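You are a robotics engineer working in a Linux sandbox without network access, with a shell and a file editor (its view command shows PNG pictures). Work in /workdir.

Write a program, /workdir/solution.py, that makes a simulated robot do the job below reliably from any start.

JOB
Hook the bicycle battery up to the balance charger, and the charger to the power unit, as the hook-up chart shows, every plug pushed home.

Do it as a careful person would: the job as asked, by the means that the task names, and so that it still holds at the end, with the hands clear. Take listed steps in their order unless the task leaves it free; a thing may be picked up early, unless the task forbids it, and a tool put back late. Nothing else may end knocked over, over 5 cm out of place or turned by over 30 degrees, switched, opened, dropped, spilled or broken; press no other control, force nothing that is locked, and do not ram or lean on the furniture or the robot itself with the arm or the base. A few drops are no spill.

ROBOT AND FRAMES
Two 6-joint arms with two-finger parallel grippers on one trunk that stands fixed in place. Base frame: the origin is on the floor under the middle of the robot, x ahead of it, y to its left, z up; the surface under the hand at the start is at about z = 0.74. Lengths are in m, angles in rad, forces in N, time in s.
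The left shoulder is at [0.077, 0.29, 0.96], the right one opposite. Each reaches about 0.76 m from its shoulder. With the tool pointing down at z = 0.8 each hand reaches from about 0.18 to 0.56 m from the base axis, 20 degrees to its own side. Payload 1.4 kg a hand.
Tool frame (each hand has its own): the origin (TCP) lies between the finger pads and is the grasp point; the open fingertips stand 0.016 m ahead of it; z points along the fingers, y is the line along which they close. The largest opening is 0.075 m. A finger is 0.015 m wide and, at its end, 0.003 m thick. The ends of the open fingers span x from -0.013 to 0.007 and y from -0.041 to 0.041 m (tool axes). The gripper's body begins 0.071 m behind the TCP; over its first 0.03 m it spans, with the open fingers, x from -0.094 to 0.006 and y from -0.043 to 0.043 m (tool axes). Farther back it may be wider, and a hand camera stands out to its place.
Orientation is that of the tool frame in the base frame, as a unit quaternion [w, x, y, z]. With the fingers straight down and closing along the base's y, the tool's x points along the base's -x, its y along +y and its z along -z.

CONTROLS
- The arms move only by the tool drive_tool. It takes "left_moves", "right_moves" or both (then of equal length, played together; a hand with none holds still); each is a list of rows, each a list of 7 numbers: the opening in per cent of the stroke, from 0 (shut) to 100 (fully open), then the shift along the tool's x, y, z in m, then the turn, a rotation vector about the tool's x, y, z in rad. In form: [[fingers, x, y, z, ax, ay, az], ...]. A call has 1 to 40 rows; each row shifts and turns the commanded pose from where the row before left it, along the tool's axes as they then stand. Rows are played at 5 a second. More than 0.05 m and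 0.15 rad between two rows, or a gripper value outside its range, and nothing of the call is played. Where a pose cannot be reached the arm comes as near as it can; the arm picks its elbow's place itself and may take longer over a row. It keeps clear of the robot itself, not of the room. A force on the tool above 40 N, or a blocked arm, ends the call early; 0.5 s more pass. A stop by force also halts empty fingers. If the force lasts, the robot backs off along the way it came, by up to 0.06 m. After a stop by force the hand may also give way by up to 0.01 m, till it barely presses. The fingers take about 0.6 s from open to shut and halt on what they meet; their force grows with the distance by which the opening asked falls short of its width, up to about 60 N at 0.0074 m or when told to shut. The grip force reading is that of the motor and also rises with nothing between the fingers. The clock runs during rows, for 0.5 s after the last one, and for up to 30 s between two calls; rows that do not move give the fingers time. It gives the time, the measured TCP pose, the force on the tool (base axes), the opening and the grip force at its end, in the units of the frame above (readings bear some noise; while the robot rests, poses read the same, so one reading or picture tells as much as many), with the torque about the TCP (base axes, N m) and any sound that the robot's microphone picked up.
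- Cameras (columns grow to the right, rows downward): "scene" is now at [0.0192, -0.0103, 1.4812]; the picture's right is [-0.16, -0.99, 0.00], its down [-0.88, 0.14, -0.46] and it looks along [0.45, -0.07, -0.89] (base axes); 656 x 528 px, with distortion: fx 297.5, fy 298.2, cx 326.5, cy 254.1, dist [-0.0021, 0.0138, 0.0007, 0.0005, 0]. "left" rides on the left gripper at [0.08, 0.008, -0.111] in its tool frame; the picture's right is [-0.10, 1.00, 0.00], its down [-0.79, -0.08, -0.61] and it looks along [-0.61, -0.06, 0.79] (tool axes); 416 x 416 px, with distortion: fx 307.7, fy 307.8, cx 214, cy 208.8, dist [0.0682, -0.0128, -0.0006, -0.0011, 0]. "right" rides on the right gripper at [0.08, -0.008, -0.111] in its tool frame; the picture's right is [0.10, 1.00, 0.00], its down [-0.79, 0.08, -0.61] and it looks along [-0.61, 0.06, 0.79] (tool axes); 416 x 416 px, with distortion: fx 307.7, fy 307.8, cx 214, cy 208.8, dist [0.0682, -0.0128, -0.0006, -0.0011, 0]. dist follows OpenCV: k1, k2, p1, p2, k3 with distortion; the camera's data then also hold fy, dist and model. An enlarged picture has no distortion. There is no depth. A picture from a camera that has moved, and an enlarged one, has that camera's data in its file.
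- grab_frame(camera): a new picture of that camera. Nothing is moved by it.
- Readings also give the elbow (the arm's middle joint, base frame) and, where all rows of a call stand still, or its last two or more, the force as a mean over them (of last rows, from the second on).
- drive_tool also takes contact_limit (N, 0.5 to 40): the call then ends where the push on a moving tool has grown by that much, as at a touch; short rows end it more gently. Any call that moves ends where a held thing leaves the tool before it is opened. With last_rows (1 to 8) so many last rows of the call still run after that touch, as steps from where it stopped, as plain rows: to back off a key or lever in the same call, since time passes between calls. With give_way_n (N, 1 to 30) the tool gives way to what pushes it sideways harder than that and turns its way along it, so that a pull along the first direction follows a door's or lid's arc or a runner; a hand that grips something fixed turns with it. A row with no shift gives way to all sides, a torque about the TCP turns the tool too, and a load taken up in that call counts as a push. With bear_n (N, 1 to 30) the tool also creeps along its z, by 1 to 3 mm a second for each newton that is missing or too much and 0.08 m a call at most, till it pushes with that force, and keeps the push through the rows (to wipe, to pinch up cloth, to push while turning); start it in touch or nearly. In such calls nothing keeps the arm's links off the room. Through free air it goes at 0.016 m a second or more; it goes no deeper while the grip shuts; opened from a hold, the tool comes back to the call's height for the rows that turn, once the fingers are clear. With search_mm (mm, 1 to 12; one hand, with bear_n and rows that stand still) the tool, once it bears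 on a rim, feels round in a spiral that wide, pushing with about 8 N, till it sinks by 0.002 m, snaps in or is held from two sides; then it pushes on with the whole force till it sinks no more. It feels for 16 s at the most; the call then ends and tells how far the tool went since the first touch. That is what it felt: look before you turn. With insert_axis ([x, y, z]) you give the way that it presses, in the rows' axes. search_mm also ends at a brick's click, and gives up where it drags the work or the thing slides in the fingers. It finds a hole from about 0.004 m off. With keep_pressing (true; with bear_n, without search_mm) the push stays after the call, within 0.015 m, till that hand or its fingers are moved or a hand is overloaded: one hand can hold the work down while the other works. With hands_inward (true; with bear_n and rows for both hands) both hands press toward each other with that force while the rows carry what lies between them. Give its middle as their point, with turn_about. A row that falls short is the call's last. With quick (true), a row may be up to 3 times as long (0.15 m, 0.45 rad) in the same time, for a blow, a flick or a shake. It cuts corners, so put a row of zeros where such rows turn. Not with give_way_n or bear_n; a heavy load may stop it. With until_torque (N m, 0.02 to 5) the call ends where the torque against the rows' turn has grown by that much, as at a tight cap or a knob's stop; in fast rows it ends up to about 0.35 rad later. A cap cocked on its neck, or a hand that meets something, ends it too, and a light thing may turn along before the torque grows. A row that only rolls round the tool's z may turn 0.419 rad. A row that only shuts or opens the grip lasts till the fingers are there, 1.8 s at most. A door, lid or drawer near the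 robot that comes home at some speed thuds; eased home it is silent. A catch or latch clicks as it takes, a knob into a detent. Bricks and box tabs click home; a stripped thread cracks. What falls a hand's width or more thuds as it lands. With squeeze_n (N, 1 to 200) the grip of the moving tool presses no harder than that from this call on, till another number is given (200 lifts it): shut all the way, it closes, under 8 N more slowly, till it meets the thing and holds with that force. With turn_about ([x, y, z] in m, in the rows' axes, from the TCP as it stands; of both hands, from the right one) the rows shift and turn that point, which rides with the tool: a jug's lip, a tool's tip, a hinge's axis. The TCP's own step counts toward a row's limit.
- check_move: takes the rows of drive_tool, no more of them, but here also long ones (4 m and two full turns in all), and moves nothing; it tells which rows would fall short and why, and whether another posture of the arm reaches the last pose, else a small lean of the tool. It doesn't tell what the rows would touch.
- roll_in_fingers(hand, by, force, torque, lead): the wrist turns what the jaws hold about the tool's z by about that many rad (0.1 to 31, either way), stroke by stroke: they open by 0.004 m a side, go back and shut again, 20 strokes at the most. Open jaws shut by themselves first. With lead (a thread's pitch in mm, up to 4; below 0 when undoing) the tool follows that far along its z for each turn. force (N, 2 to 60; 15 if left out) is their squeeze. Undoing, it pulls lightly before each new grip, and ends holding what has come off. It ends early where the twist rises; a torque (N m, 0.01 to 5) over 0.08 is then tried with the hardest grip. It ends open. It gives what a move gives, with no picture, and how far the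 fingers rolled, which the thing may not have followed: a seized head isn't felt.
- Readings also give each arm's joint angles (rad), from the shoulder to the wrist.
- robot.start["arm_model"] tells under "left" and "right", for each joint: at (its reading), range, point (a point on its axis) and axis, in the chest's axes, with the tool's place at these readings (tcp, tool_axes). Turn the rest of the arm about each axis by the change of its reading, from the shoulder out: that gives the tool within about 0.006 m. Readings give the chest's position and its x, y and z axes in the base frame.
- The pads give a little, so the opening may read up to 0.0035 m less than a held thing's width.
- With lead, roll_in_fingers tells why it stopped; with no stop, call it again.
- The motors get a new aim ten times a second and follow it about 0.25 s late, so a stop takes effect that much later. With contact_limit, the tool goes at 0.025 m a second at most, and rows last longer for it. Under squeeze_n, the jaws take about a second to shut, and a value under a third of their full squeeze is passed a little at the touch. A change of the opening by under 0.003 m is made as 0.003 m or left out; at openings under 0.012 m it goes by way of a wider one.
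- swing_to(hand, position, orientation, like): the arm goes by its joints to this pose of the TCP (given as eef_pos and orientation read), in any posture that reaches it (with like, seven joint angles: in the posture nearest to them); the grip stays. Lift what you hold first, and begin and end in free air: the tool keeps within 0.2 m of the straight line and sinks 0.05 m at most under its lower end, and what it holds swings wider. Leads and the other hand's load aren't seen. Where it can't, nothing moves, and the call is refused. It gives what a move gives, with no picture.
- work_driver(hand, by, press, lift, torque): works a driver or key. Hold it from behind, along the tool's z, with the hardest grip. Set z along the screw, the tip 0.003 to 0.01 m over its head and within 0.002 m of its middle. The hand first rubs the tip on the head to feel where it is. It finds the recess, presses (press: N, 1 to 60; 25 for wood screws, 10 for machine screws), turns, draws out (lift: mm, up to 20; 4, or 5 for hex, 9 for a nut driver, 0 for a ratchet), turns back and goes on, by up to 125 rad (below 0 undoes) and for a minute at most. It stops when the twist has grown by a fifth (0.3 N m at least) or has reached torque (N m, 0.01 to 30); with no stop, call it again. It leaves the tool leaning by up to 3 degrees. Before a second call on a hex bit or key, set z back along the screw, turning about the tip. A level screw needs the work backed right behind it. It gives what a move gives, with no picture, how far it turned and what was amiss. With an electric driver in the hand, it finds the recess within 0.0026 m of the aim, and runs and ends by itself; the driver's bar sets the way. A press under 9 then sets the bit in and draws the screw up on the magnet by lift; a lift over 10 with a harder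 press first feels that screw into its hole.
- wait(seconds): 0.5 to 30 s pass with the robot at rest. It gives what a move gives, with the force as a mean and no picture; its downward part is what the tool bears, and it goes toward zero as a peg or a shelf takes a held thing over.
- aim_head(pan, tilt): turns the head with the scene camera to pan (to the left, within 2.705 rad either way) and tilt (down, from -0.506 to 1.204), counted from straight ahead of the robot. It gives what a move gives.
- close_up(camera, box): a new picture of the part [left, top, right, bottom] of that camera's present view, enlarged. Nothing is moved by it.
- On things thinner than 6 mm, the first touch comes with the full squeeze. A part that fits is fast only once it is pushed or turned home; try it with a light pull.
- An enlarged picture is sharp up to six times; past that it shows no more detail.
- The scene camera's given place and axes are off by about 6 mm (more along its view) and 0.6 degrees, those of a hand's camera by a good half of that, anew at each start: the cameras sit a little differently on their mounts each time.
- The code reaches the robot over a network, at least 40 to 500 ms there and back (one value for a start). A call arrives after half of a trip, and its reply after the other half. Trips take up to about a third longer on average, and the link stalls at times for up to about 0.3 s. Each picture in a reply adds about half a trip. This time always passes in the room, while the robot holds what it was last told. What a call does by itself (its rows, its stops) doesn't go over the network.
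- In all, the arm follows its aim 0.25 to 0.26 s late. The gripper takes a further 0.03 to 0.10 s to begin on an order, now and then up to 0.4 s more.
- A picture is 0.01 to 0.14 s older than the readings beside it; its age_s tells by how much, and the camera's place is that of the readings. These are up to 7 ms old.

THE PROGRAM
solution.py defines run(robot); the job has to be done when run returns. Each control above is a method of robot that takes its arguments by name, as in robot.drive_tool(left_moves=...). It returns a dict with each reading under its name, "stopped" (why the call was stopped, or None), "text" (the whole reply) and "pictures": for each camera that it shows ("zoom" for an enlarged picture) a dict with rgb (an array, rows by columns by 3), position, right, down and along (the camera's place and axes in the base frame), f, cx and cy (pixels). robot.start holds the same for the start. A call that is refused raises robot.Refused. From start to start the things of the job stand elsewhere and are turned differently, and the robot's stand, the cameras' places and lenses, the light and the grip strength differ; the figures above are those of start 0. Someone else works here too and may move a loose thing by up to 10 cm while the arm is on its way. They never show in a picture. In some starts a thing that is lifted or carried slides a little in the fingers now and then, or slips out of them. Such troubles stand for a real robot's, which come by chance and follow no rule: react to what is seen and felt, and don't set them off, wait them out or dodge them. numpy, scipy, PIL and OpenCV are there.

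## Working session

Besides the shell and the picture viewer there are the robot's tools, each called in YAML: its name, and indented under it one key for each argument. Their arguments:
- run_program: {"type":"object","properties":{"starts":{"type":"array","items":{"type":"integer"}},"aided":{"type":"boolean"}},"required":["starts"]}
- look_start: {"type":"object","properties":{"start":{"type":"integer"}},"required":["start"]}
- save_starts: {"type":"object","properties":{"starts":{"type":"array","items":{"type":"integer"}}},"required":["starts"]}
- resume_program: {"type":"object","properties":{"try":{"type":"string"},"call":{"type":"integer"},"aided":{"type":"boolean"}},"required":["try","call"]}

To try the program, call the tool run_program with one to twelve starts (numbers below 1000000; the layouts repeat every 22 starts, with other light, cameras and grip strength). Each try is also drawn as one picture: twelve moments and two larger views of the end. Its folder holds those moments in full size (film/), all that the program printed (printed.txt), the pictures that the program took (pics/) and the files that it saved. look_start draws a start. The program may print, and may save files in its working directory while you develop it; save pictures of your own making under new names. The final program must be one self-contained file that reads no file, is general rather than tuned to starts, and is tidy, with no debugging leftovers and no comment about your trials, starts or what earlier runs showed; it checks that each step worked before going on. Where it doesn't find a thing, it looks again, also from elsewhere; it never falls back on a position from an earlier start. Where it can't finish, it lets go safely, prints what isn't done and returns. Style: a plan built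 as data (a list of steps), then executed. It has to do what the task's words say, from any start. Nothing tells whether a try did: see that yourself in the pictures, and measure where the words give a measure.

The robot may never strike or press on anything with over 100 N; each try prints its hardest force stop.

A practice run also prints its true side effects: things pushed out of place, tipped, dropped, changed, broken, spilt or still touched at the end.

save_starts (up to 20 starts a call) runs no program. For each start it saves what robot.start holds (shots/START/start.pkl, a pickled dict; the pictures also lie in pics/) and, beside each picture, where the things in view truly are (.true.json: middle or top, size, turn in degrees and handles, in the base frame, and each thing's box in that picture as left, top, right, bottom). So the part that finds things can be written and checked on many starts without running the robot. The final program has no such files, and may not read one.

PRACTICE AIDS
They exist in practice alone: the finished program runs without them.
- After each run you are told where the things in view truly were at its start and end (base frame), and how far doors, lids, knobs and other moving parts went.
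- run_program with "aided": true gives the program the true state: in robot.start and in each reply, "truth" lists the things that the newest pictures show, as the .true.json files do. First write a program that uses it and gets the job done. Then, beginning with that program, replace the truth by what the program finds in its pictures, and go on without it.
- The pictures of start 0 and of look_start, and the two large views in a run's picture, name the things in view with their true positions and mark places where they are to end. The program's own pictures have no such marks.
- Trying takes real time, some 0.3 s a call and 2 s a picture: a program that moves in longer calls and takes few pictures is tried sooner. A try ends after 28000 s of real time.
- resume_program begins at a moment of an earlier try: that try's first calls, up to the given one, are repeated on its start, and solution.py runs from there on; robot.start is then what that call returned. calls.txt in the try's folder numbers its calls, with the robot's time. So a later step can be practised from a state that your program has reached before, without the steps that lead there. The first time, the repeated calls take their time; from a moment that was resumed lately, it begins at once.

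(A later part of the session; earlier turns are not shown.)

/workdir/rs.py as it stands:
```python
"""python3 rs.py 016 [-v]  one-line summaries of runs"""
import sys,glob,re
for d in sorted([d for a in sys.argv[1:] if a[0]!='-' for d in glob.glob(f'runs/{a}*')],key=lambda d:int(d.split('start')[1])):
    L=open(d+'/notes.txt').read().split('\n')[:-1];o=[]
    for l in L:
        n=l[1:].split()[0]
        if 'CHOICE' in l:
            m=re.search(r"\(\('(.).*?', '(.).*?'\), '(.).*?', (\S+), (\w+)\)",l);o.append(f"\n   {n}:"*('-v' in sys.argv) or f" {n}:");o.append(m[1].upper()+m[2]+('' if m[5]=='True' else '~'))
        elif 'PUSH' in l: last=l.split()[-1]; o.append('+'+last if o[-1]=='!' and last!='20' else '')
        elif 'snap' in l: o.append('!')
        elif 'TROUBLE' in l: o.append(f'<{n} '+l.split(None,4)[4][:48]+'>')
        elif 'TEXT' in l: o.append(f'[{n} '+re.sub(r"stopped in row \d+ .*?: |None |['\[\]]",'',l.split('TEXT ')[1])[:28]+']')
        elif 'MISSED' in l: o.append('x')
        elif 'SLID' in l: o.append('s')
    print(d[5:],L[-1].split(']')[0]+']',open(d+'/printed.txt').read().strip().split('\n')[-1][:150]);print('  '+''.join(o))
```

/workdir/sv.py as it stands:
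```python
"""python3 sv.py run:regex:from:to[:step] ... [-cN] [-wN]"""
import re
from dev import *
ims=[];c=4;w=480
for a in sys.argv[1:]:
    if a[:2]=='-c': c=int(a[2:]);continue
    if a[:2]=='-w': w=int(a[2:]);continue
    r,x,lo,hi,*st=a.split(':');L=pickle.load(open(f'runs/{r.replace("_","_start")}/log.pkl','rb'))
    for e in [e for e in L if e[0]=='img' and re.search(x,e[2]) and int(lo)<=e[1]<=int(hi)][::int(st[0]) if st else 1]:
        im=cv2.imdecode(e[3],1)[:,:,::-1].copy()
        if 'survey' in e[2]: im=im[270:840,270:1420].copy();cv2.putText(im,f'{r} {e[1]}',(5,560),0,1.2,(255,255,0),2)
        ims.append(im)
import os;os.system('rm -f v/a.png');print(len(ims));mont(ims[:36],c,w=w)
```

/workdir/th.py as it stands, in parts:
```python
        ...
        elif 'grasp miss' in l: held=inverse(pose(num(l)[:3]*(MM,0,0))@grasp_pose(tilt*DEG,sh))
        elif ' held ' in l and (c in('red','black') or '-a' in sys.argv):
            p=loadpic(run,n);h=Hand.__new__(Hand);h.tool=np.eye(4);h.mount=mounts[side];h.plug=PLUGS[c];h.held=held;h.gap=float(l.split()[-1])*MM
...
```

run_program:
  starts: [30,31,32,33,35,36,37,39,40,41,42,43]

```text
start 30: the program ran to its end; ended at 538 s after 440 calls; force stops 0; side effects: none; picture: runs/020_start30/film.png
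truly, at the start (base frame, m): red lead middle [0.35, 0.187, 0.743]; red plug middle [0.448, 0.257, 0.746], turned -77.0 degrees; red plug middle [0.468, 0.166, 0.746], turned -77.0 degrees; black lead middle [0.4, 0.029, 0.743]; black plug middle [0.505, 0.086, 0.746], turned -85.0 degrees; black plug middle [0.514, -0.008, 0.746], turned -85.0 degrees; yellow lead middle [0.354, -0.116, 0.743]; yellow plug middle [0.462, -0.069, 0.746], turned -90.0 degrees; yellow plug middle [0.462, -0.163, 0.746], turned -90.0 degrees; white lead middle [0.396, -0.278, 0.743]; white plug middle [0.499, -0.223, 0.746], turned -86.0 degrees; white plug middle [0.506, -0.316, 0.746], turned -86.0 degrees; green power unit middle [0.596, 0.191, 0.775], turned -88.0 degrees; teal cell middle [0.365, 0.423, 0.755], turned -90.0 degrees; grey bicycle battery middle [0.595, -0.263, 0.78], turned -93.0 degrees; blue balance charger middle [0.605, -0.03, 0.761], turned -90.0 degrees
truly, at the end (base frame, m): red lead middle [0.445, 0.137, 0.751]; red plug middle [0.55, 0.221, 0.761], turned -90.0 degrees; red plug middle [0.549, 0.051, 0.761], turned -90.0 degrees; black lead middle [0.444, 0.079, 0.75]; black plug middle [0.55, 0.165, 0.761], turned -90.0 degrees; black plug middle [0.549, -0.003, 0.761], turned -90.0 degrees; yellow lead middle [0.446, -0.147, 0.75]; yellow plug middle [0.547, -0.057, 0.761], turned -90.0 degrees; yellow plug middle [0.547, -0.237, 0.761], turned -90.0 degrees; white lead middle [0.446, -0.202, 0.751]; white plug middle [0.546, -0.111, 0.761], turned -90.0 degrees; white plug middle [0.546, -0.293, 0.761], turned -91.0 degrees; teal cell middle [0.365, 0.423, 0.755], turned -90.0 degrees; teal cell middle [0.365, 0.459, 0.755], turned -90.0 degrees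; teal cell middle [0.365, 0.495, 0.755], turned -90.0 degrees; teal cell middle [0.365, 0.531, 0.755], turned -90.0 degrees
All eight plugs are home.

start 31: the program ran to its end; ended at 492 s after 402 calls; force stops 0; side effects: none; picture: runs/020_start31/film.png
truly, at the start (base frame, m): red lead middle [0.234, 0.196, 0.741]; red plug middle [0.323, 0.277, 0.746], turned -71.0 degrees; red plug middle [0.354, 0.188, 0.746], turned -71.0 degrees; black lead middle [0.335, 0.128, 0.743]; black plug middle [0.451, 0.171, 0.746], turned -98.0 degrees; black plug middle [0.438, 0.078, 0.746], turned -98.0 degrees; yellow lead middle [0.313, -0.102, 0.743]; yellow plug middle [0.408, -0.036, 0.746], turned -87.0 degrees; yellow plug middle [0.428, -0.128, 0.746], turned -79.0 degrees; white lead middle [0.273, -0.115, 0.744]; white plug middle [0.386, -0.084, 0.746], turned -98.0 degrees; white plug middle [0.372, -0.177, 0.746], turned -99.0 degrees; green power unit middle [0.551, 0.275, 0.775], turned -93.0 degrees; grey bicycle battery middle [0.544, -0.194, 0.78], turned -84.0 degrees; blue balance charger middle [0.545, 0.015, 0.761], turned -92.0 degrees; teal cell middle [0.315, 0.473, 0.755], turned -90.0 degrees
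truly, at the end (base frame, m): red lead middle [0.393, 0.193, 0.751]; red plug middle [0.485, 0.301, 0.761], turned -89.0 degrees; red plug middle [0.499, 0.093, 0.761], turned -90.0 degrees; black lead middle [0.394, 0.133, 0.749]; black plug middle [0.487, 0.245, 0.761], turned -89.0 degrees; black plug middle [0.499, 0.039, 0.761], turned -90.0 degrees; yellow lead middle [0.392, -0.091, 0.751]; yellow plug middle [0.497, -0.015, 0.761], turned -90.0 degrees; yellow plug middle [0.497, -0.163, 0.762], turned -90.0 degrees; white lead middle [0.392, -0.144, 0.751]; white plug middle [0.496, -0.069, 0.761], turned -90.0 degrees; white plug middle [0.496, -0.218, 0.761], turned -91.0 degrees; teal cell middle [0.315, 0.473, 0.755], turned -90.0 degrees; teal cell middle [0.315, 0.509, 0.755], turned -90.0 degrees; teal cell middle [0.315, 0.545, 0.755], turned -90.0 degrees; cell rest middle [0.315, 0.545, 0.745], turned -90.0 degrees
All eight plugs are home.

start 32: the program ran to its end; ended at 548 s after 407 calls; force stops 1, the hardest at 40 N; side effects: none; picture: runs/020_start32/film.png
truly, at the start (base frame, m): red lead middle [0.255, 0.256, 0.743]; red plug middle [0.374, 0.238, 0.746], turned -122.0 degrees; red plug middle [0.324, 0.158, 0.746], turned -122.0 degrees; black lead middle [0.24, 0.056, 0.743]; black plug middle [0.346, 0.111, 0.746], turned -86.0 degrees; black plug middle [0.353, 0.017, 0.746], turned -86.0 degrees; yellow lead middle [0.264, -0.107, 0.747]; yellow plug middle [0.358, -0.044, 0.746], turned -95.0 degrees; yellow plug middle [0.349, -0.138, 0.746], turned -95.0 degrees; white lead middle [0.231, -0.222, 0.743]; white plug middle [0.295, -0.124, 0.746], turned -56.0 degrees; white plug middle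 [0.347, -0.202, 0.746], turned -56.0 degrees; grey bicycle battery middle [0.496, -0.238, 0.78], turned -91.0 degrees; blue balance charger middle [0.505, -0.03, 0.761], turned -90.0 degrees; green power unit middle [0.498, 0.223, 0.775], turned -92.0 degrees; teal cell middle [0.265, 0.423, 0.755], turned -90.0 degrees
truly, at the end (base frame, m): red lead middle [0.263, 0.238, 0.746]; red plug middle [0.393, 0.225, 0.76], turned -85.0 degrees; red plug middle [0.324, 0.158, 0.746], turned -120.0 degrees; black lead middle [0.298, 0.029, 0.746]; black plug middle [0.347, 0.111, 0.746], turned -84.0 degrees; black plug middle [0.449, -0.003, 0.761], turned -90.0 degrees; yellow lead middle [0.362, -0.16, 0.756]; yellow plug middle [0.447, -0.057, 0.761], turned -90.0 degrees; yellow plug middle [0.447, -0.212, 0.761], turned -90.0 degrees; white lead middle [0.343, -0.191, 0.75]; white plug middle [0.446, -0.111, 0.761], turned -90.0 degrees; white plug middle [0.446, -0.267, 0.761], turned -91.0 degrees; teal cell middle [0.265, 0.423, 0.755], turned -90.0 degrees; teal cell middle [0.265, 0.459, 0.755], turned -90.0 degrees; teal cell middle [0.265, 0.495, 0.755], turned -90.0 degrees; teal cell middle [0.265, 0.531, 0.755], turned -90.0 degrees
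shift_plug: stopped in row 1 (left hand): the force on the tool passed its limit at 40 N (the readings are from after the stop); the commanded pose is now the measured one
shift_plug: the left arm did not get there
connect: the left arm did not get there
shift_plug: the left arm did not get there
connect: the left arm did not get there
shift_plug: the left arm did not get there
shift_plug: the left arm did not get there
connect: the left arm did not get there
Not done: black lead to the power unit, red lead to the charger, red lead to the power unit

start 33: the program ran to its end; ended at 543 s after 431 calls; force stops 0; side effects: none; picture: runs/020_start33/film.png
truly, at the start (base frame, m): red lead middle [0.286, 0.297, 0.743]; red plug middle [0.4, 0.336, 0.746], turned -94.0 degrees; red plug middle [0.392, 0.242, 0.746], turned -94.0 degrees; black lead middle [0.292, 0.111, 0.743]; black plug middle [0.391, 0.177, 0.746], turned -79.0 degrees; black plug middle [0.409, 0.085, 0.746], turned -79.0 degrees; yellow lead middle [0.317, -0.022, 0.743]; yellow plug middle [0.423, 0.019, 0.746], turned -88.0 degrees; yellow plug middle [0.427, -0.075, 0.746], turned -88.0 degrees; white lead middle [0.258, -0.112, 0.742]; white plug middle [0.373, -0.089, 0.746], turned -102.0 degrees; white plug middle [0.352, -0.181, 0.746], turned -102.0 degrees; green power unit middle [0.543, 0.325, 0.775], turned -90.0 degrees; blue balance charger middle [0.555, 0.07, 0.761], turned -90.0 degrees; teal cell middle [0.315, 0.523, 0.755], turned -90.0 degrees; grey bicycle battery middle [0.555, -0.185, 0.78], turned -90.0 degrees
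truly, at the end (base frame, m): red lead middle [0.395, 0.263, 0.751]; red plug middle [0.499, 0.352, 0.761], turned -90.0 degrees; red plug middle [0.498, 0.166, 0.761], turned -94.0 degrees; black lead middle [0.393, 0.205, 0.75]; black plug middle [0.5, 0.296, 0.761], turned -90.0 degrees; black plug middle [0.493, 0.112, 0.761], turned -94.0 degrees; yellow lead middle [0.397, -0.045, 0.751]; yellow plug middle [0.488, 0.058, 0.761], turned -94.0 degrees; yellow plug middle [0.497, -0.157, 0.761], turned -91.0 degrees; white lead middle [0.396, -0.105, 0.75]; white plug middle [0.484, 0.005, 0.761], turned -94.0 degrees; white plug middle [0.496, -0.213, 0.761], turned -90.0 degrees; teal cell middle [0.315, 0.523, 0.755], turned -90.0 degrees; teal cell middle [0.315, 0.559, 0.755], turned -90.0 degrees; teal cell middle [0.315, 0.595, 0.755], turned -90.0 degrees; cell rest middle [0.315, 0.595, 0.745], turned -90.0 degrees
All eight plugs are home.

start 35: the program ran to its end; ended at 536 s after 410 calls; force stops 0; side effects: none; picture: runs/020_start35/film.png
truly, at the start (base frame, m): red lead middle [0.369, 0.285, 0.743]; red plug middle [0.488, 0.267, 0.746], turned -121.0 degrees; red plug middle [0.439, 0.187, 0.746], turned -121.0 degrees; black lead middle [0.387, 0.093, 0.743]; black plug middle [0.5, 0.132, 0.746], turned -94.0 degrees; black plug middle [0.494, 0.039, 0.746], turned -94.0 degrees; yellow lead middle [0.336, 0.033, 0.744]; yellow plug middle [0.454, 0.081, 0.746], turned -89.0 degrees; yellow plug middle [0.431, -0.018, 0.746], turned -83.0 degrees; white lead middle [0.287, -0.156, 0.741]; white plug middle [0.404, -0.153, 0.746], turned -112.0 degrees; white plug middle [0.369, -0.24, 0.746], turned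 -112.0 degrees; green power unit middle [0.596, 0.258, 0.775], turned -92.0 degrees; teal cell middle [0.365, 0.473, 0.755], turned -90.0 degrees; blue balance charger middle [0.605, 0.02, 0.761], turned -90.0 degrees; grey bicycle battery middle [0.593, -0.21, 0.78], turned -85.0 degrees
truly, at the end (base frame, m): red lead middle [0.444, 0.201, 0.751]; red plug middle [0.549, 0.285, 0.761], turned -90.0 degrees; red plug middle [0.548, 0.11, 0.761], turned -93.0 degrees; black lead middle [0.442, 0.143, 0.75]; black plug middle [0.55, 0.229, 0.761], turned -90.0 degrees; black plug middle [0.545, 0.057, 0.761], turned -93.0 degrees; yellow lead middle [0.443, -0.089, 0.751]; yellow plug middle [0.541, 0.003, 0.761], turned -93.0 degrees; yellow plug middle [0.547, -0.179, 0.761], turned -90.0 degrees; white lead middle [0.442, -0.147, 0.749]; white plug middle [0.537, -0.051, 0.761], turned -93.0 degrees; white plug middle [0.546, -0.235, 0.761], turned -91.0 degrees; teal cell middle [0.365, 0.473, 0.755], turned -90.0 degrees; teal cell middle [0.365, 0.509, 0.755], turned -90.0 degrees; teal cell middle [0.365, 0.545, 0.755], turned -90.0 degrees; cell rest middle [0.365, 0.545, 0.745], turned -90.0 degrees
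All eight plugs are home.

start 36: the program ran to its end; ended at 679 s after 474 calls; force stops 0; side effects: none; picture: runs/020_start36/film.png
truly, at the start (base frame, m): red lead middle [0.29, 0.263, 0.742]; red plug middle [0.398, 0.315, 0.746], turned -87.0 degrees; red plug middle [0.402, 0.221, 0.746], turned -87.0 degrees; black lead middle [0.351, 0.15, 0.743]; black plug middle [0.468, 0.179, 0.746], turned -99.0 degrees; black plug middle [0.452, 0.086, 0.746], turned -98.0 degrees; yellow lead middle [0.371, 0.075, 0.744]; yellow plug middle [0.467, 0.14, 0.746], turned -81.0 degrees; yellow plug middle [0.487, 0.049, 0.746], turned -79.0 degrees; white lead middle [0.315, -0.124, 0.743]; white plug middle [0.367, -0.019, 0.746], turned -50.0 degrees; white plug middle [0.428, -0.092, 0.746], turned -50.0 degrees; blue balance charger middle [0.603, 0.069, 0.761], turned -91.0 degrees; green power unit middle [0.603, 0.335, 0.775], turned -88.0 degrees; grey bicycle battery middle [0.593, -0.179, 0.78], turned -88.0 degrees; teal cell middle [0.365, 0.523, 0.755], turned -90.0 degrees
truly, at the end (base frame, m): red lead middle [0.445, 0.257, 0.75]; red plug middle [0.536, 0.366, 0.761], turned -91.0 degrees; red plug middle [0.549, 0.149, 0.761], turned -91.0 degrees; black lead middle [0.444, 0.199, 0.751]; black plug middle [0.536, 0.309, 0.761], turned -90.0 degrees; black plug middle [0.549, 0.095, 0.761], turned -90.0 degrees; yellow lead middle [0.447, -0.054, 0.751]; yellow plug middle [0.547, 0.041, 0.761], turned -90.0 degrees; yellow plug middle [0.547, -0.15, 0.761], turned -90.0 degrees; white lead middle [0.448, -0.113, 0.749]; white plug middle [0.546, -0.013, 0.761], turned -90.0 degrees; white plug middle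 [0.546, -0.206, 0.761], turned -91.0 degrees; teal cell middle [0.365, 0.523, 0.755], turned -90.0 degrees; teal cell middle [0.365, 0.559, 0.755], turned -90.0 degrees; teal cell middle [0.365, 0.595, 0.755], turned -90.0 degrees; cell rest middle [0.365, 0.595, 0.745], turned -90.0 degrees
All eight plugs are home.

start 37: the program ran to its end; ended at 579 s after 383 calls; force stops 0; side effects: none; picture: runs/020_start37/film.png
truly, at the start (base frame, m): red lead middle [0.284, 0.232, 0.743]; red plug middle [0.394, 0.282, 0.746], turned -89.0 degrees; red plug middle [0.396, 0.188, 0.746], turned -89.0 degrees; black lead middle [0.328, 0.11, 0.743]; black plug middle [0.443, 0.151, 0.746], turned -93.0 degrees; black plug middle [0.433, 0.051, 0.746], turned -92.0 degrees; yellow lead middle [0.336, 0.009, 0.744]; yellow plug middle [0.391, 0.126, 0.746], turned -45.0 degrees; yellow plug middle [0.454, 0.016, 0.746], turned -60.0 degrees; white lead middle [0.269, -0.208, 0.743]; white plug middle [0.377, -0.162, 0.746], turned -90.0 degrees; white plug middle [0.376, -0.256, 0.746], turned -90.0 degrees; green power unit middle [0.549, 0.251, 0.775], turned -87.0 degrees; grey bicycle battery middle [0.545, -0.21, 0.78], turned -88.0 degrees; blue balance charger middle [0.549, 0.01, 0.761], turned -93.0 degrees; teal cell middle [0.315, 0.473, 0.755], turned -90.0 degrees
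truly, at the end (base frame, m): red lead middle [0.397, 0.186, 0.751]; red plug middle [0.499, 0.28, 0.761], turned -90.0 degrees; red plug middle [0.499, 0.088, 0.761], turned -91.0 degrees; black lead middle [0.397, 0.128, 0.75]; black plug middle [0.5, 0.224, 0.761], turned -90.0 degrees; black plug middle [0.499, 0.034, 0.761], turned -90.0 degrees; yellow lead middle [0.393, -0.101, 0.751]; yellow plug middle [0.497, -0.02, 0.761], turned -90.0 degrees; yellow plug middle [0.497, -0.181, 0.761], turned -90.0 degrees; white lead middle [0.394, -0.157, 0.749]; white plug middle [0.496, -0.074, 0.761], turned -89.0 degrees; white plug middle [0.496, -0.237, 0.761], turned -90.0 degrees; teal cell middle [0.315, 0.473, 0.755], turned -90.0 degrees; teal cell middle [0.315, 0.509, 0.755], turned -90.0 degrees; teal cell middle [0.315, 0.545, 0.755], turned -90.0 degrees; cell rest middle [0.315, 0.545, 0.745], turned -90.0 degrees
All eight plugs are home.

start 39: the program ran to its end; ended at 513 s after 388 calls; force stops 0; side effects: none; picture: runs/020_start39/film.png
truly, at the start (base frame, m): red lead middle [0.36, 0.351, 0.743]; red plug middle [0.475, 0.383, 0.746], turned -98.0 degrees; red plug middle [0.463, 0.29, 0.746], turned -98.0 degrees; black lead middle [0.382, 0.133, 0.743]; black plug middle [0.49, 0.183, 0.746], turned -88.0 degrees; black plug middle [0.493, 0.089, 0.746], turned -86.0 degrees; yellow lead middle [0.39, 0.061, 0.744]; yellow plug middle [0.477, 0.141, 0.746], turned -71.0 degrees; yellow plug middle [0.508, 0.052, 0.746], turned -71.0 degrees; white lead middle [0.304, -0.122, 0.742]; white plug middle [0.418, -0.095, 0.746], turned -100.0 degrees; white plug middle [0.401, -0.188, 0.746], turned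 -100.0 degrees; green power unit middle [0.597, 0.321, 0.775], turned -89.0 degrees; blue balance charger middle [0.594, 0.084, 0.761], turned -90.0 degrees; teal cell middle [0.365, 0.523, 0.755], turned -90.0 degrees; grey bicycle battery middle [0.599, -0.16, 0.78], turned -92.0 degrees
truly, at the end (base frame, m): red lead middle [0.446, 0.26, 0.75]; red plug middle [0.55, 0.349, 0.761], turned -90.0 degrees; red plug middle [0.55, 0.166, 0.761], turned -91.0 degrees; black lead middle [0.446, 0.202, 0.751]; black plug middle [0.55, 0.293, 0.761], turned -90.0 degrees; black plug middle [0.549, 0.112, 0.761], turned -90.0 degrees; yellow lead middle [0.447, -0.039, 0.751]; yellow plug middle [0.547, 0.058, 0.761], turned -90.0 degrees; yellow plug middle [0.547, -0.134, 0.761], turned -90.0 degrees; white lead middle [0.447, -0.095, 0.749]; white plug middle [0.546, 0.003, 0.761], turned -89.0 degrees; white plug middle [0.546, -0.19, 0.761], turned -91.0 degrees; teal cell middle [0.365, 0.523, 0.755], turned -90.0 degrees; teal cell middle [0.365, 0.559, 0.755], turned -90.0 degrees; teal cell middle [0.365, 0.595, 0.755], turned -90.0 degrees; cell rest middle [0.365, 0.595, 0.745], turned -90.0 degrees
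All eight plugs are home.

start 40: the program ran to its end; ended at 504 s after 396 calls; force stops 0; side effects: none; picture: runs/020_start40/film.png
truly, at the start (base frame, m): red lead middle [0.344, 0.385, 0.743]; red plug middle [0.463, 0.369, 0.746], turned -121.0 degrees; red plug middle [0.415, 0.288, 0.746], turned -121.0 degrees; black lead middle [0.385, 0.171, 0.743]; black plug middle [0.491, 0.227, 0.746], turned -85.0 degrees; black plug middle [0.5, 0.134, 0.746], turned -85.0 degrees; yellow lead middle [0.385, 0.015, 0.743]; yellow plug middle [0.477, 0.088, 0.746], turned -72.0 degrees; yellow plug middle [0.5, -0.001, 0.746], turned -75.0 degrees; white lead middle [0.371, -0.098, 0.743]; white plug middle [0.474, -0.058, 0.746], turned -95.0 degrees; white plug middle [0.483, -0.147, 0.746], turned -98.0 degrees; green power unit middle [0.595, 0.369, 0.775], turned -91.0 degrees; teal cell middle [0.365, 0.573, 0.755], turned -90.0 degrees; torch middle [0.596, -0.477, 1.119], turned 0.0 degrees; blue balance charger middle [0.6, 0.105, 0.761], turned -93.0 degrees
truly, at the end (base frame, m): red lead middle [0.451, 0.292, 0.75]; red plug middle [0.55, 0.397, 0.761], turned -90.0 degrees; red plug middle [0.55, 0.184, 0.761], turned -91.0 degrees; black lead middle [0.45, 0.234, 0.751]; black plug middle [0.55, 0.341, 0.761], turned -90.0 degrees; black plug middle [0.55, 0.13, 0.761], turned -90.0 degrees; yellow lead middle [0.447, -0.019, 0.751]; yellow plug middle [0.547, 0.076, 0.761], turned -90.0 degrees; yellow plug middle [0.547, -0.117, 0.761], turned -91.0 degrees; white lead middle [0.448, -0.076, 0.75]; white plug middle [0.546, 0.022, 0.761], turned -90.0 degrees; white plug middle [0.546, -0.173, 0.761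], turned -91.0 degrees; teal cell middle [0.365, 0.573, 0.755], turned -90.0 degrees; teal cell middle [0.365, 0.609, 0.755], turned -90.0 degrees; teal cell middle [0.365, 0.645, 0.755], turned -90.0 degrees; cell rest middle [0.365, 0.645, 0.745], turned -90.0 degrees
All eight plugs are home.

start 41: the program ran to its end; ended at 757 s after 411 calls; force stops 0; side effects: none; picture: runs/020_start41/film.png
truly, at the start (base frame, m): red lead middle [0.349, 0.367, 0.743]; red plug middle [0.464, 0.404, 0.746], turned -95.0 degrees; red plug middle [0.455, 0.31, 0.746], turned -95.0 degrees; black lead middle [0.414, 0.244, 0.743]; black plug middle [0.529, 0.275, 0.746], turned -98.0 degrees; black plug middle [0.517, 0.182, 0.746], turned -98.0 degrees; yellow lead middle [0.376, 0.081, 0.743]; yellow plug middle [0.485, 0.124, 0.746], turned -92.0 degrees; yellow plug middle [0.482, 0.03, 0.746], turned -92.0 degrees; white lead middle [0.332, -0.081, 0.743]; white plug middle [0.399, 0.016, 0.746], turned -58.0 degrees; white plug middle [0.448, -0.065, 0.746], turned -58.0 degrees; green power unit middle [0.59, 0.379, 0.775], turned -90.0 degrees; blue balance charger middle [0.605, 0.12, 0.761], turned -90.0 degrees; grey bicycle battery middle [0.583, -0.11, 0.78], turned -92.0 degrees
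truly, at the end (base frame, m): red lead middle [0.448, 0.304, 0.751]; red plug middle [0.547, 0.405, 0.761], turned -91.0 degrees; red plug middle [0.549, 0.201, 0.761], turned -90.0 degrees; black lead middle [0.447, 0.246, 0.749]; black plug middle [0.546, 0.349, 0.761], turned -90.0 degrees; black plug middle [0.549, 0.147, 0.761], turned -90.0 degrees; yellow lead middle [0.445, 0.006, 0.752]; yellow plug middle [0.547, 0.093, 0.761], turned -90.0 degrees; yellow plug middle [0.546, -0.084, 0.762], turned -91.0 degrees; white lead middle [0.445, -0.051, 0.75]; white plug middle [0.546, 0.039, 0.761], turned -90.0 degrees; white plug middle [0.546, -0.14, 0.761], turned -91.0 degrees; teal cell middle [0.365, 0.573, 0.755], turned -90.0 degrees; teal cell middle [0.365, 0.609, 0.755], turned -90.0 degrees; teal cell middle [0.365, 0.645, 0.755], turned -90.0 degrees; cell rest middle [0.365, 0.645, 0.745], turned -90.0 degrees
All eight plugs are home.

start 42: the program ran to its end; ended at 564 s after 396 calls; force stops 0; side effects: none; picture: runs/020_start42/film.png
truly, at the start (base frame, m): red lead middle [0.321, 0.218, 0.743]; red plug middle [0.438, 0.243, 0.746], turned -101.0 degrees; red plug middle [0.42, 0.151, 0.746], turned -101.0 degrees; black lead middle [0.404, 0.047, 0.743]; black plug middle [0.512, 0.098, 0.746], turned -88.0 degrees; black plug middle [0.516, 0.004, 0.746], turned -88.0 degrees; yellow lead middle [0.384, -0.09, 0.743]; yellow plug middle [0.5, -0.067, 0.746], turned -103.0 degrees; yellow plug middle [0.479, -0.159, 0.746], turned -103.0 degrees; white lead middle [0.332, -0.313, 0.743]; white plug middle [0.417, -0.233, 0.746], turned -70.0 degrees; white plug middle [0.449, -0.321, 0.746],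 turned -70.0 degrees; green power unit middle [0.597, 0.211, 0.775], turned -89.0 degrees; teal cell middle [0.365, 0.423, 0.755], turned -90.0 degrees; blue balance charger middle [0.605, -0.03, 0.761], turned -90.0 degrees; grey bicycle battery middle [0.595, -0.257, 0.78], turned -96.0 degrees
truly, at the end (base frame, m): red lead middle [0.447, 0.147, 0.751]; red plug middle [0.549, 0.241, 0.761], turned -90.0 degrees; red plug middle [0.549, 0.051, 0.761], turned -90.0 degrees; black lead middle [0.447, 0.088, 0.75]; black plug middle [0.55, 0.184, 0.761], turned -90.0 degrees; black plug middle [0.549, -0.003, 0.761], turned -90.0 degrees; yellow lead middle [0.445, -0.146, 0.75]; yellow plug middle [0.547, -0.057, 0.761], turned -90.0 degrees; yellow plug middle [0.546, -0.235, 0.761], turned -90.0 degrees; white lead middle [0.445, -0.201, 0.751]; white plug middle [0.546, -0.111, 0.761], turned -90.0 degrees; white plug middle [0.546, -0.291, 0.761], turned -90.0 degrees; teal cell middle [0.365, 0.423, 0.755], turned -90.0 degrees; teal cell middle [0.365, 0.459, 0.755], turned -90.0 degrees; teal cell middle [0.365, 0.495, 0.755], turned -90.0 degrees; cell rest middle [0.365, 0.495, 0.745], turned -90.0 degrees
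All eight plugs are home.

start 43: the program ran to its end; ended at 1043 s after 664 calls; force stops 1, the hardest at 44 N; side effects: none; picture: runs/020_start43/film.png
truly, at the start (base frame, m): red lead middle [0.316, 0.312, 0.743]; red plug middle [0.421, 0.37, 0.746], turned -84.0 degrees; red plug middle [0.43, 0.276, 0.746], turned -84.0 degrees; black lead middle [0.34, 0.17, 0.743]; black plug middle [0.457, 0.196, 0.746], turned -101.0 degrees; black plug middle [0.439, 0.104, 0.746], turned -101.0 degrees; yellow lead middle [0.366, -0.025, 0.745]; yellow plug middle [0.462, 0.045, 0.746], turned -76.0 degrees; yellow plug middle [0.48, -0.048, 0.746], turned -79.0 degrees; white lead middle [0.357, -0.132, 0.744]; white plug middle [0.467, -0.122, 0.746], turned -111.0 degrees; white plug middle [0.447, -0.218, 0.746], turned -112.0 degrees; green power unit middle [0.6, 0.326, 0.775], turned -88.0 degrees; teal cell middle [0.365, 0.523, 0.755], turned -90.0 degrees; blue balance charger middle [0.6, 0.065, 0.761], turned -93.0 degrees; teal cell middle [0.365, 0.559, 0.755], turned -90.0 degrees
truly, at the end (base frame, m): red lead middle [0.316, 0.312, 0.743]; red plug middle [0.421, 0.37, 0.746], turned -84.0 degrees; red plug middle [0.43, 0.276, 0.746], turned -84.0 degrees; black lead middle [0.34, 0.17, 0.743]; black plug middle [0.457, 0.196, 0.746], turned -101.0 degrees; black plug middle [0.439, 0.104, 0.746], turned -101.0 degrees; yellow lead middle [0.442, -0.01, 0.75]; yellow plug middle [0.547, 0.037, 0.761], turned -90.0 degrees; yellow plug middle [0.528, 0.007, 0.748], turned -38.0 degrees; white lead middle [0.45, -0.125, 0.75]; white plug middle [0.546, -0.017, 0.761], turned -90.0 degrees; white plug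 middle [0.542, -0.229, 0.761], turned -85.0 degrees; teal cell middle [0.365, 0.523, 0.755], turned -90.0 degrees; teal cell middle [0.365, 0.559, 0.755], turned -90.0 degrees; teal cell middle [0.365, 0.595, 0.755], turned -90.0 degrees; cell rest middle [0.365, 0.595, 0.745], turned -90.0 degrees
shift_plug: stopped in row 2 (right hand): the force on the tool passed its limit at 44 N (the readings are from after the stop); the commanded pose is now the measured one
shift_plug: the fingers do not get round the white plug
shift_plug: the fingers do not get round the yellow plug
shift_plug: the fingers do not get round the yellow plug
shift_plug: stopped in row 4 (right hand): the held thing left the tool; the commanded pose is now the measured one
shift_plug: the yellow plug is not where it was seen
connect: not every plug is home yet
shift_plug: the yellow plug is not where it was seen
shift_plug: the yellow plug is not where it was seen
shift_plug: the yellow plug is not where it was seen
shift_plug: the yellow plug is not where it was seen
shift_plug: the yellow plug is not where it was seen
shift_plug: the yellow plug is not where it was seen
shift_plug: the yellow plug is not where it was seen
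shift_plug: the yellow plug is not where it was seen
shift_plug: the yellow plug is not where it was seen
shift_plug: the yellow plug is not where it was seen
shift_plug: the yellow plug is not where it was seen
shift_plug: the yellow plug is not where it was seen
connect: not every plug is home yet
shift_plug: the yellow plug is not where it was seen
shift_plug: the yellow plug is not where it was seen
shift_plug: the yellow plug is not where it was seen
shift_plug: the yellow plug is not where it was seen
shift_plug: the yellow plug is not where it was seen
shift_plug: the yellow plug is not where it was seen
shift_plug: the yellow plug is not where it was seen
shift_plug: the yellow plug is not where it was seen
shift_plug: the yellow plug is not where it was seen
shift_plug: the yellow plug is not where it was seen
shift_plug: the yellow plug is not where it was seen
shift_plug: the yellow plug is not where it was seen
connect: not every plug is home yet
Not done: yellow lead to the battery, black lead to the charger, black lead to the power unit, red lead to the charger, red lead to the power unit
```

```bash
cd /workdir; python3 rs.py 020; python3 hs.py 020
```

```text
020_start30 [440 538] All eight plugs are home.
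   28:Bw! 73:Cy! 116:Cw~ 138:By! 183:Cw[220 the arm was blocked; the com]xs! 256:Cb! 301:Pr!+25 351:Cr! 394:Pb!+25
020_start31 [402 492] All eight plugs are home.
   28:Cy! 73:Cw! 115:Bw! 157:By!+25 203:Cr~ 225:Cb! 268:Pb!+25 313:Cr! 356:Pr[392 the arm was blocked; the com]!+30
020_start32 [407 547] Not done: black lead to the power unit, red lead to the charger, red lead to the power unit
   28:Bw!+14 71:Cw~ 93:Cy! 136:By~ 157:Cw! 200:By! 243:Cb! 288:Pr[297 the force on the tool passed]<297 stopped in row 1 (left hand): the force on the t> 306:Pr[343 the arm was blocked; the com][345 the arm was blocked; the com][347 the arm was blocked; the com]xx<373 the left arm did not get there><378 the left arm did not get there> 384:Cr<385 the left arm did not get there><386 the left arm did not get there> 392:Cr<393 the left arm did not get there> 400:Pr<401 the left arm did not get there><402 the left arm did not get there>
020_start33 [431 542] All eight plugs are home.
   26:By! 70:Cw! 116:Cys! 162:Bw! 205:Cb[243 the arm was blocked; the com]!+34 254:Pr!+25 299:Pb~ 321:Crx! 386:Pb!
020_start35 [410 536] All eight plugs are home.
   28:Bw!+25 74:Cws! 119:By!+14 165:Cys! 210:Cb[249 the arm was blocked; the com]!+34 260:Pr!+25 305:Cr! 348:Pb~ 368:Pb!
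020_start36 [474 678] All eight plugs are home.
   26:Bw! 70:Cws!+25 115:By~ 137:By~ 158:By~ 179:Cy! 223:By!+14 267:Cb! 312:Pr[347 the arm was blocked; the com]!+30 358:Cr~ 380:Pb[417 the arm was blocked; the com][419 the arm was blocked; the com]!+30 430:Cr!
020_start37 [383 577] All eight plugs are home.
   28:Bw!+25 73:Cw!+30 121:By! 164:Cys! 209:Cb! 254:Pr! 297:Cr!+25 341:Pb!
020_start39 [388 512] All eight plugs are home.
   26:Bws! 70:Cw!+14 114:By! 157:Cys! 199:Cb! 242:Pr! 285:Cr~ 305:Pb! 348:Cr!
020_start40 [396 504] All eight plugs are home.
   28:Cy! 72:Bw! 117:Bys! 159:Cw! 204:Cb! 247:Pr! 291:Cr~ 312:Pb! 355:Cr!
020_start41 [411 754] All eight plugs are home.
   26:Bw! 73:Cw~ 95:Cy! 138:By!+14 180:Cw! 224:Cb!+25 268:Pr[308 the arm was blocked; the com]!+34 319:Cr! 365:Pb!+30
020_start42 [396 562] All eight plugs are home.
   28:Cy! 71:By! 114:Bw! 158:Cw~ 180:Cw! 223:Cb! 266:Pr! 309:Cr! 352:Pb!+25
020_start43 [664 1036] Not done: yellow lead to the battery, black lead to the charger, black lead to the power unit, red lead to the charger, red lead to the power unit
   26:Cy! 70:Bw!+14 113:By[136 the force on the tool passed]<136 stopped in row 2 (right hand): the force on the > 147:Cw~ 190:Cw<213 the fingers do not get round the white plug> 237:Cw~ 273:By~<296 the fingers do not get round the yellow plug> 303:By<325 the fingers do not get round the yellow plug> 332:By~ 354:By[376 the held thing left the tool]<376 stopped in row 4 (right hand): the held thing le> 385:Cws! 428:By~<430 the yellow plug is not where it was seen><436 not every plug is home yet> 441:By~<443 the yellow plug is not where it was seen> 450:By<452 the yellow plug is not where it was seen> 459:By~<461 the yellow plug is not where it was seen> 468:By~<470 the yellow plug is not where it was seen>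 477:By~<479 the yellow plug is not where it was seen> 486:By<488 the yellow plug is not where it was seen> 495:By~<497 the yellow plug is not where it was seen> 504:By~<506 the yellow plug is not where it was seen> 513:By~<515 the yellow plug is not where it was seen> 522:By<524 the yellow plug is not where it was seen> 531:By~<533 the yellow plug is not where it was seen> 540:By~<542 the yellow plug is not where it was seen><548 not every plug is home yet> 553:By~<555 the yellow plug is not where it was seen> 562:By<564 the yellow plug is not where it was seen> 571:By~<573 the yellow plug is not where it was seen> 580:By~<582 the yellow plug is not where it was seen> 589:By~<591 the yellow plug is not where it was seen> 598:By<600 the yellow plug is not where it was seen> 607:By~<609 the yellow plug is not where it was seen> 616:By~<618 the yellow plug is not where it was seen> 625:By~<627 the yellow plug is not where it was seen> 634:By<636 the yellow plug is not where it was seen> 643:By~<645 the yellow plug is not where it was seen> 652:By~<654 the yellow plug is not where it was seen><660 not every plug is home yet>Traceback (most recent call last):
  File "/workdir/hs.py", line 10, in <module>
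    elif ' held ' in l: a,b=num(l),num(l,3);h+=a;sh=float(l.split()[3])
                                   ~~~^^^^^
  File "/workdir/hs.py", line 4, in <lambda>
    num=lambda l,i=2:np.array([float(x) for x in l.split('[')[i].split(']')[0].split()])
                                                 ~~~~~~~~~~~~^^^
IndexError: list index out of range
```

```bash
cd /workdir && cat nt.sh; grep -n "TROUBLE" runs/020_start32/notes.txt | head -3 | cut -c1-150
```

```text
#!/bin/bash
# nt.sh 016_6 from to [exclude-regex]
awk -F'[][ ]' -v a=$2 -v b=$3 '$2>=a && $2<=b' /workdir/runs/${1/_/_start}/notes.txt | grep -v -E "${4:-settle|device|loose|socket|fits|survey|check|clearance}" | sed -E 's/ +/ /g; s/([0-9]\.[0-9])[0-9] /\1 /g' | cut -c1-150
366:[297 397] TROUBLE shift_plug stopped in row 1 (left hand): the force on the tool passed its limit at 40 N (the readings are from after the stop); 
458:[373 491] TROUBLE shift_plug the left arm did not get there
459:[378 502] TROUBLE connect the left arm did not get there
```

```bash
cd /workdir && sed -i "s/elif ' held ' in l:/elif '] held ' in l:/" hs.py th.py; sed -i "s/elif ' held ' in l and/elif '] held ' in l and/" th.py; python3 hs.py 020; ./nt.sh 020_32 288 402 "loose|socket|fits|survey|check|clearance"; python3 sv.py 020_32:survey:280:390 020_32:plug:288:320 020_32:held:288:390 020_32:device:330:380:3 -c4 -w480
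```

```text
miss x z | held dx dz dp | depth, depth(prior) | y z z(prior) share
yellow 23 [ 0.2  0.1 -0.4  0.  -0.4  3.2  3.6  0.3 -0.1 -0.2  8.7] 
   sd [1.  0.5 0.7 0.6 1.4 0.9 0.8 0.3 0.5 0.6 1. ] 
  mad [0.9 0.2 0.8 0.  0.3 0.6 0.9 0.3 0.6 0.8 0.6]
white 24 [-1.  -0.2  0.3  0.  -0.7  2.1  2.1  0.3  0.5  0.   9. ] 
   sd [0.8 0.2 0.6 0.6 0.6 1.  1.  0.5 0.4 0.7 0.9] 
  mad [0.8 0.3 0.6 0.  0.7 0.9 0.6 0.3 0.2 0.8 0.7]
black 21 [ 0.3  0.3 -1.1 -0.  -0.8 11.4 12.3  0.  -0.4 -0.6  6.2] 
   sd [1.5 0.4 1.2 0.1 1.3 1.1 1.  0.1 0.6 0.6 0.8] 
  mad [1.4 0.4 0.8 0.  1.2 0.7 0.8 0.1 0.2 0.6 1. ]
red 20 [-0.5  0.4 -0.6 -0.  -0.6 10.8 11.4  0.  -0.  -0.3  7.5] 
   sd [1.1 0.2 0.7 0.  0.7 1.1 0.7 0.2 0.3 0.6 0.5] 
  mad [0.9 0.3 0.7 0.  0.4 1.1 0.6 0.1 0.2 0.5 0.4]
[288 382] CHOICE (('power unit', 'red'), 'left', 0, True) tilt 35.0 cost 0.4 space 118.6 [360.6 237.2 ] -30.4 -> [428.1 246.78]
[290 389] plug 0.9 [ 4.8 4.6 -3.6 -0.0 0.8 -0.88]
[292 392] settle [-0.1 -0.8 0.26]
[293 392] plug 0.8 [-0.4 1.6 0.4 0.1 0.3 0.38]
[296 396] plug 0.8 [ 0.6 -0.4 -1.0 -0.0 -0.1 -0.21]
[296 396] grasp miss [-1.7 -0.8 0.8 -0.3 0.0 0.12]
[297 397] TEXT stopped in row 1 (left hand): the force on the tool passed its limit at 40 N (the readings are from after the stop); the commanded pose
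[297 397] TROUBLE shift_plug stopped in row 1 (left hand): the force on the tool passed its limit at 40 N (the readings are from after the stop); the 
[305 405] efforts [('pb', 1.13), ('cr', 1.17), ('pr', 0.37)]
[306 405] CHOICE (('power unit', 'red'), 'left', 0, True) tilt 35.0 cost 0.5 space 115.5 [359.1 234.02] -29.7 -> [428.1 246.79]
[308 412] plug 0.9 [ 4.8 5.1 -3.4 -0.0 0.8 -0.75]
[310 415] settle [-0.8 1.4 -0.95]
[311 416] settle [-0.5 0.1 -0.35]
[312 416] plug 0.8 [ 0.3 -0.3 0.3 -0.0 0.3 -0.09]
[315 420] plug 0.8 [-0.3 0.1 -1.1 -0.0 -0.0 -0.01]
[315 420] grasp miss [-0.0 0.7 0.8 0.0 0.0 0.28]
[316 422] gap 10.60
[319 427] device 0.9 [ 6.5 2. -2.4 -0.3 0.5 0.17]
[319 427] tip [-39.0 -25.7 24.5 0.5 -0. -0.51]
[321 430] settle [-0.5 0.6 -0.83]
[322 430] held 0.7 [-1.9 -0.0 0.0 0.0 0.7 -0.12] slid 0.7 [-0.1 -0.0 -0.6 0.0 0.2 -0.42] 10.60
[325 434] device 0.9 [ 0.7 0.6 -0.2 -0.1 0.7 -0.38]
[325 434] tip [-14.6 -0.8 1.5 0.1 -0.9 0.42]
[327 435] device 0.9 [ 0.2 -0.3 0.2 -0.1 0.7 -0.15]
[327 435] tip [-11.7 -0.6 0.3 0.3 -1.0 0.06]
[329 436] device 0.9 [-0.0 0.0 -0.1 -0.0 0.4 -0.09]
[329 436] tip [-6.4 1.3 0.4 0.0 -0.4 0.22]
[331 437] device 0.9 [ 0.2 -0.0 0.2 -0.0 0.2 -0.03]
[331 437] tip [-4.8 0.0 -0.9 -0.1 -0.4 0.06]
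[333 438] device 0.9 [-0.1 -0.0 -0.1 0.0 0.1 0.08]
[333 438] tip [-1.8 -0.1 0.2 -0.1 -0.2 0.01]
[336 441] device 0.9 [ 0.9 -0.3 0.5 0.1 -0.1 0.01]
[336 441] tip [ 2.7 0.1 0.3 -0.0 0.5 -0.27]
[336 441] ENTERED
[337 444] PUSH 8
[338 444] device 0.9 [ 0.2 0.2 0.0 0.0 -0.1 0.1 ]
[338 444] tip [ 9.0 0.1 0.2 0.0 1.3 -0.41]
[339 447] PUSH 14
[340 447] device 0.9 [ 2.7 1.0 0.5 0.4 -0.0 -1. ]
[340 447] tip [ 9.9 0.1 0. -0.0 0.6 0.64]
[341 452] PUSH 20
[342 452] device 0.9 [ 0.4 0.8 0.0 -0.2 -0.0 -0.4 ]
[342 452] tip [10.1 0.1 0.0 0.2 1.0 0.26]
[343 455] TEXT stopped in row 10 (left hand): the arm was blocked; the commanded pose is now the measured one []
[343 455] PUSH 25
[344 455] device 0.9 [-1.1 -3.5 -0.7 -0.5 0.1 0.96]
[344 455] tip [ 9.3 -0.1 0.2 -0.5 1.6 -0.94]
[345 457] TEXT stopped in row 9 (left hand): the arm was blocked; the commanded pose is now the measured one []
[345 457] PUSH 30
[346 457] device 0.9 [-7.4 -2.7 0.6 -0.3 -0.0 1.11]
[346 457] tip [ 7.5 -0.4 -0.2 -0.8 3.4 -0.87]
[347 460] TEXT stopped in row 9 (left hand): the arm was blocked; the commanded pose is now the measured one []
[347 460] PUSH 34
[348 460] device 0.9 [-5.1 -0.4 -0.2 -0.2 -0.0 1.05]
[348 460] tip [ 5.3 -0.3 0.1 -0.7 4.2 -0.87]
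[348 460] MISSED
[352 468] settle [-9.3 11.6 -8.23]
[353 469] settle [-8.8 10.7 -6.22]
[354 470] settle [-7.8 7.1 -3.81]
[355 470] held 0.5 [-0.0 0.0 0. 0.0 0.5 -0.1 ] slid 0.5 [-0.0 0.0 0.0 0.0 0.5 -0.1 ] 10.60
[358 473] device 0.9 [-41.6 -3.9 -2.5 0.6 0.2 1.63]
[358 473] tip [ 7.4 -0.5 -4.0 -1.5 3.3 -2.73]
[360 475] device 0.9 [-0.9 -1.5 0.3 0.1 -0.1 0.12]
[360 475] tip [ 8.0 -0.0 -2.6 0.3 -1.6 -1.28]
[362 477] device 0.9 [-2.1 -1.9 0.6 -0.3 0.1 0.55]
[362 477] tip [ 7.4 -0.1 -1.2 -0.4 -2.3 -0.28]
[364 478] device 0.9 [-1.3 -2.4 5.4 -0.3 0.7 0.72]
[364 478] tip [ 6.6 -0.2 1.2 -0.6 -3.3 -0.29]
[366 480] device 0.9 [-7.0 0.8 3.7 0.5 3.0 2.08]
[366 480] tip [ 7.4 -0.2 1.0 -0.5 -4.2 -2.16]
[369 484] device 0.9 [-1.0 -1.2 6.3 -0.3 3.2 2.2 ]
[369 484] tip [ 7.3 -0.2 1.2 -0.1 -4.7 -2.17]
[369 484] ENTERED
[370 486] PUSH 8
[371 486] device 0.6 [18.6 -2.8 16.2 -0.6 2.6 0.47]
[371 486] tip [ 7.1 0.1 7.3 0.0 -7.9 -0.68]
[371 486] MISSED
[373 491] TROUBLE shift_plug the left arm did not get there
[378 502] TROUBLE connect the left arm did not get there
[383 505] efforts [('pb', 1.08), ('cr', 0.17), ('pr', 0.61)]
[384 505] CHOICE (('charger', 'red'), 'left', 0, True) tilt 30.0 cost 0.4 space 42.3 [312.0 156.06] -28.1 -> [437.3 44.23]
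[385 514] TROUBLE shift_plug the left arm did not get there
[386 516] TROUBLE connect the left arm did not get there
[391 519] efforts [('pb', 1.08), ('cr', 0.47), ('pr', 0.61)]
[392 519] CHOICE (('charger', 'red'), 'left', 0, True) tilt 30.0 cost 0.6 space 42.4 [312.0 156.09] -28.3 -> [437.2 44.22]
[393 528] TROUBLE shift_plug the left arm did not get there
[399 534] efforts [('pb', 1.08), ('cr', 0.77), ('pr', 0.61)]
[400 534] CHOICE (('power unit', 'red'), 'left', 0, True) tilt 35.0 cost 0.6 space 99.4 [377.3 216.09] 5.6 -> [384.9 217.05]
[401 542] TROUBLE shift_plug the left arm did not get there
[402 544] TROUBLE connect the left arm did not get there
17
```

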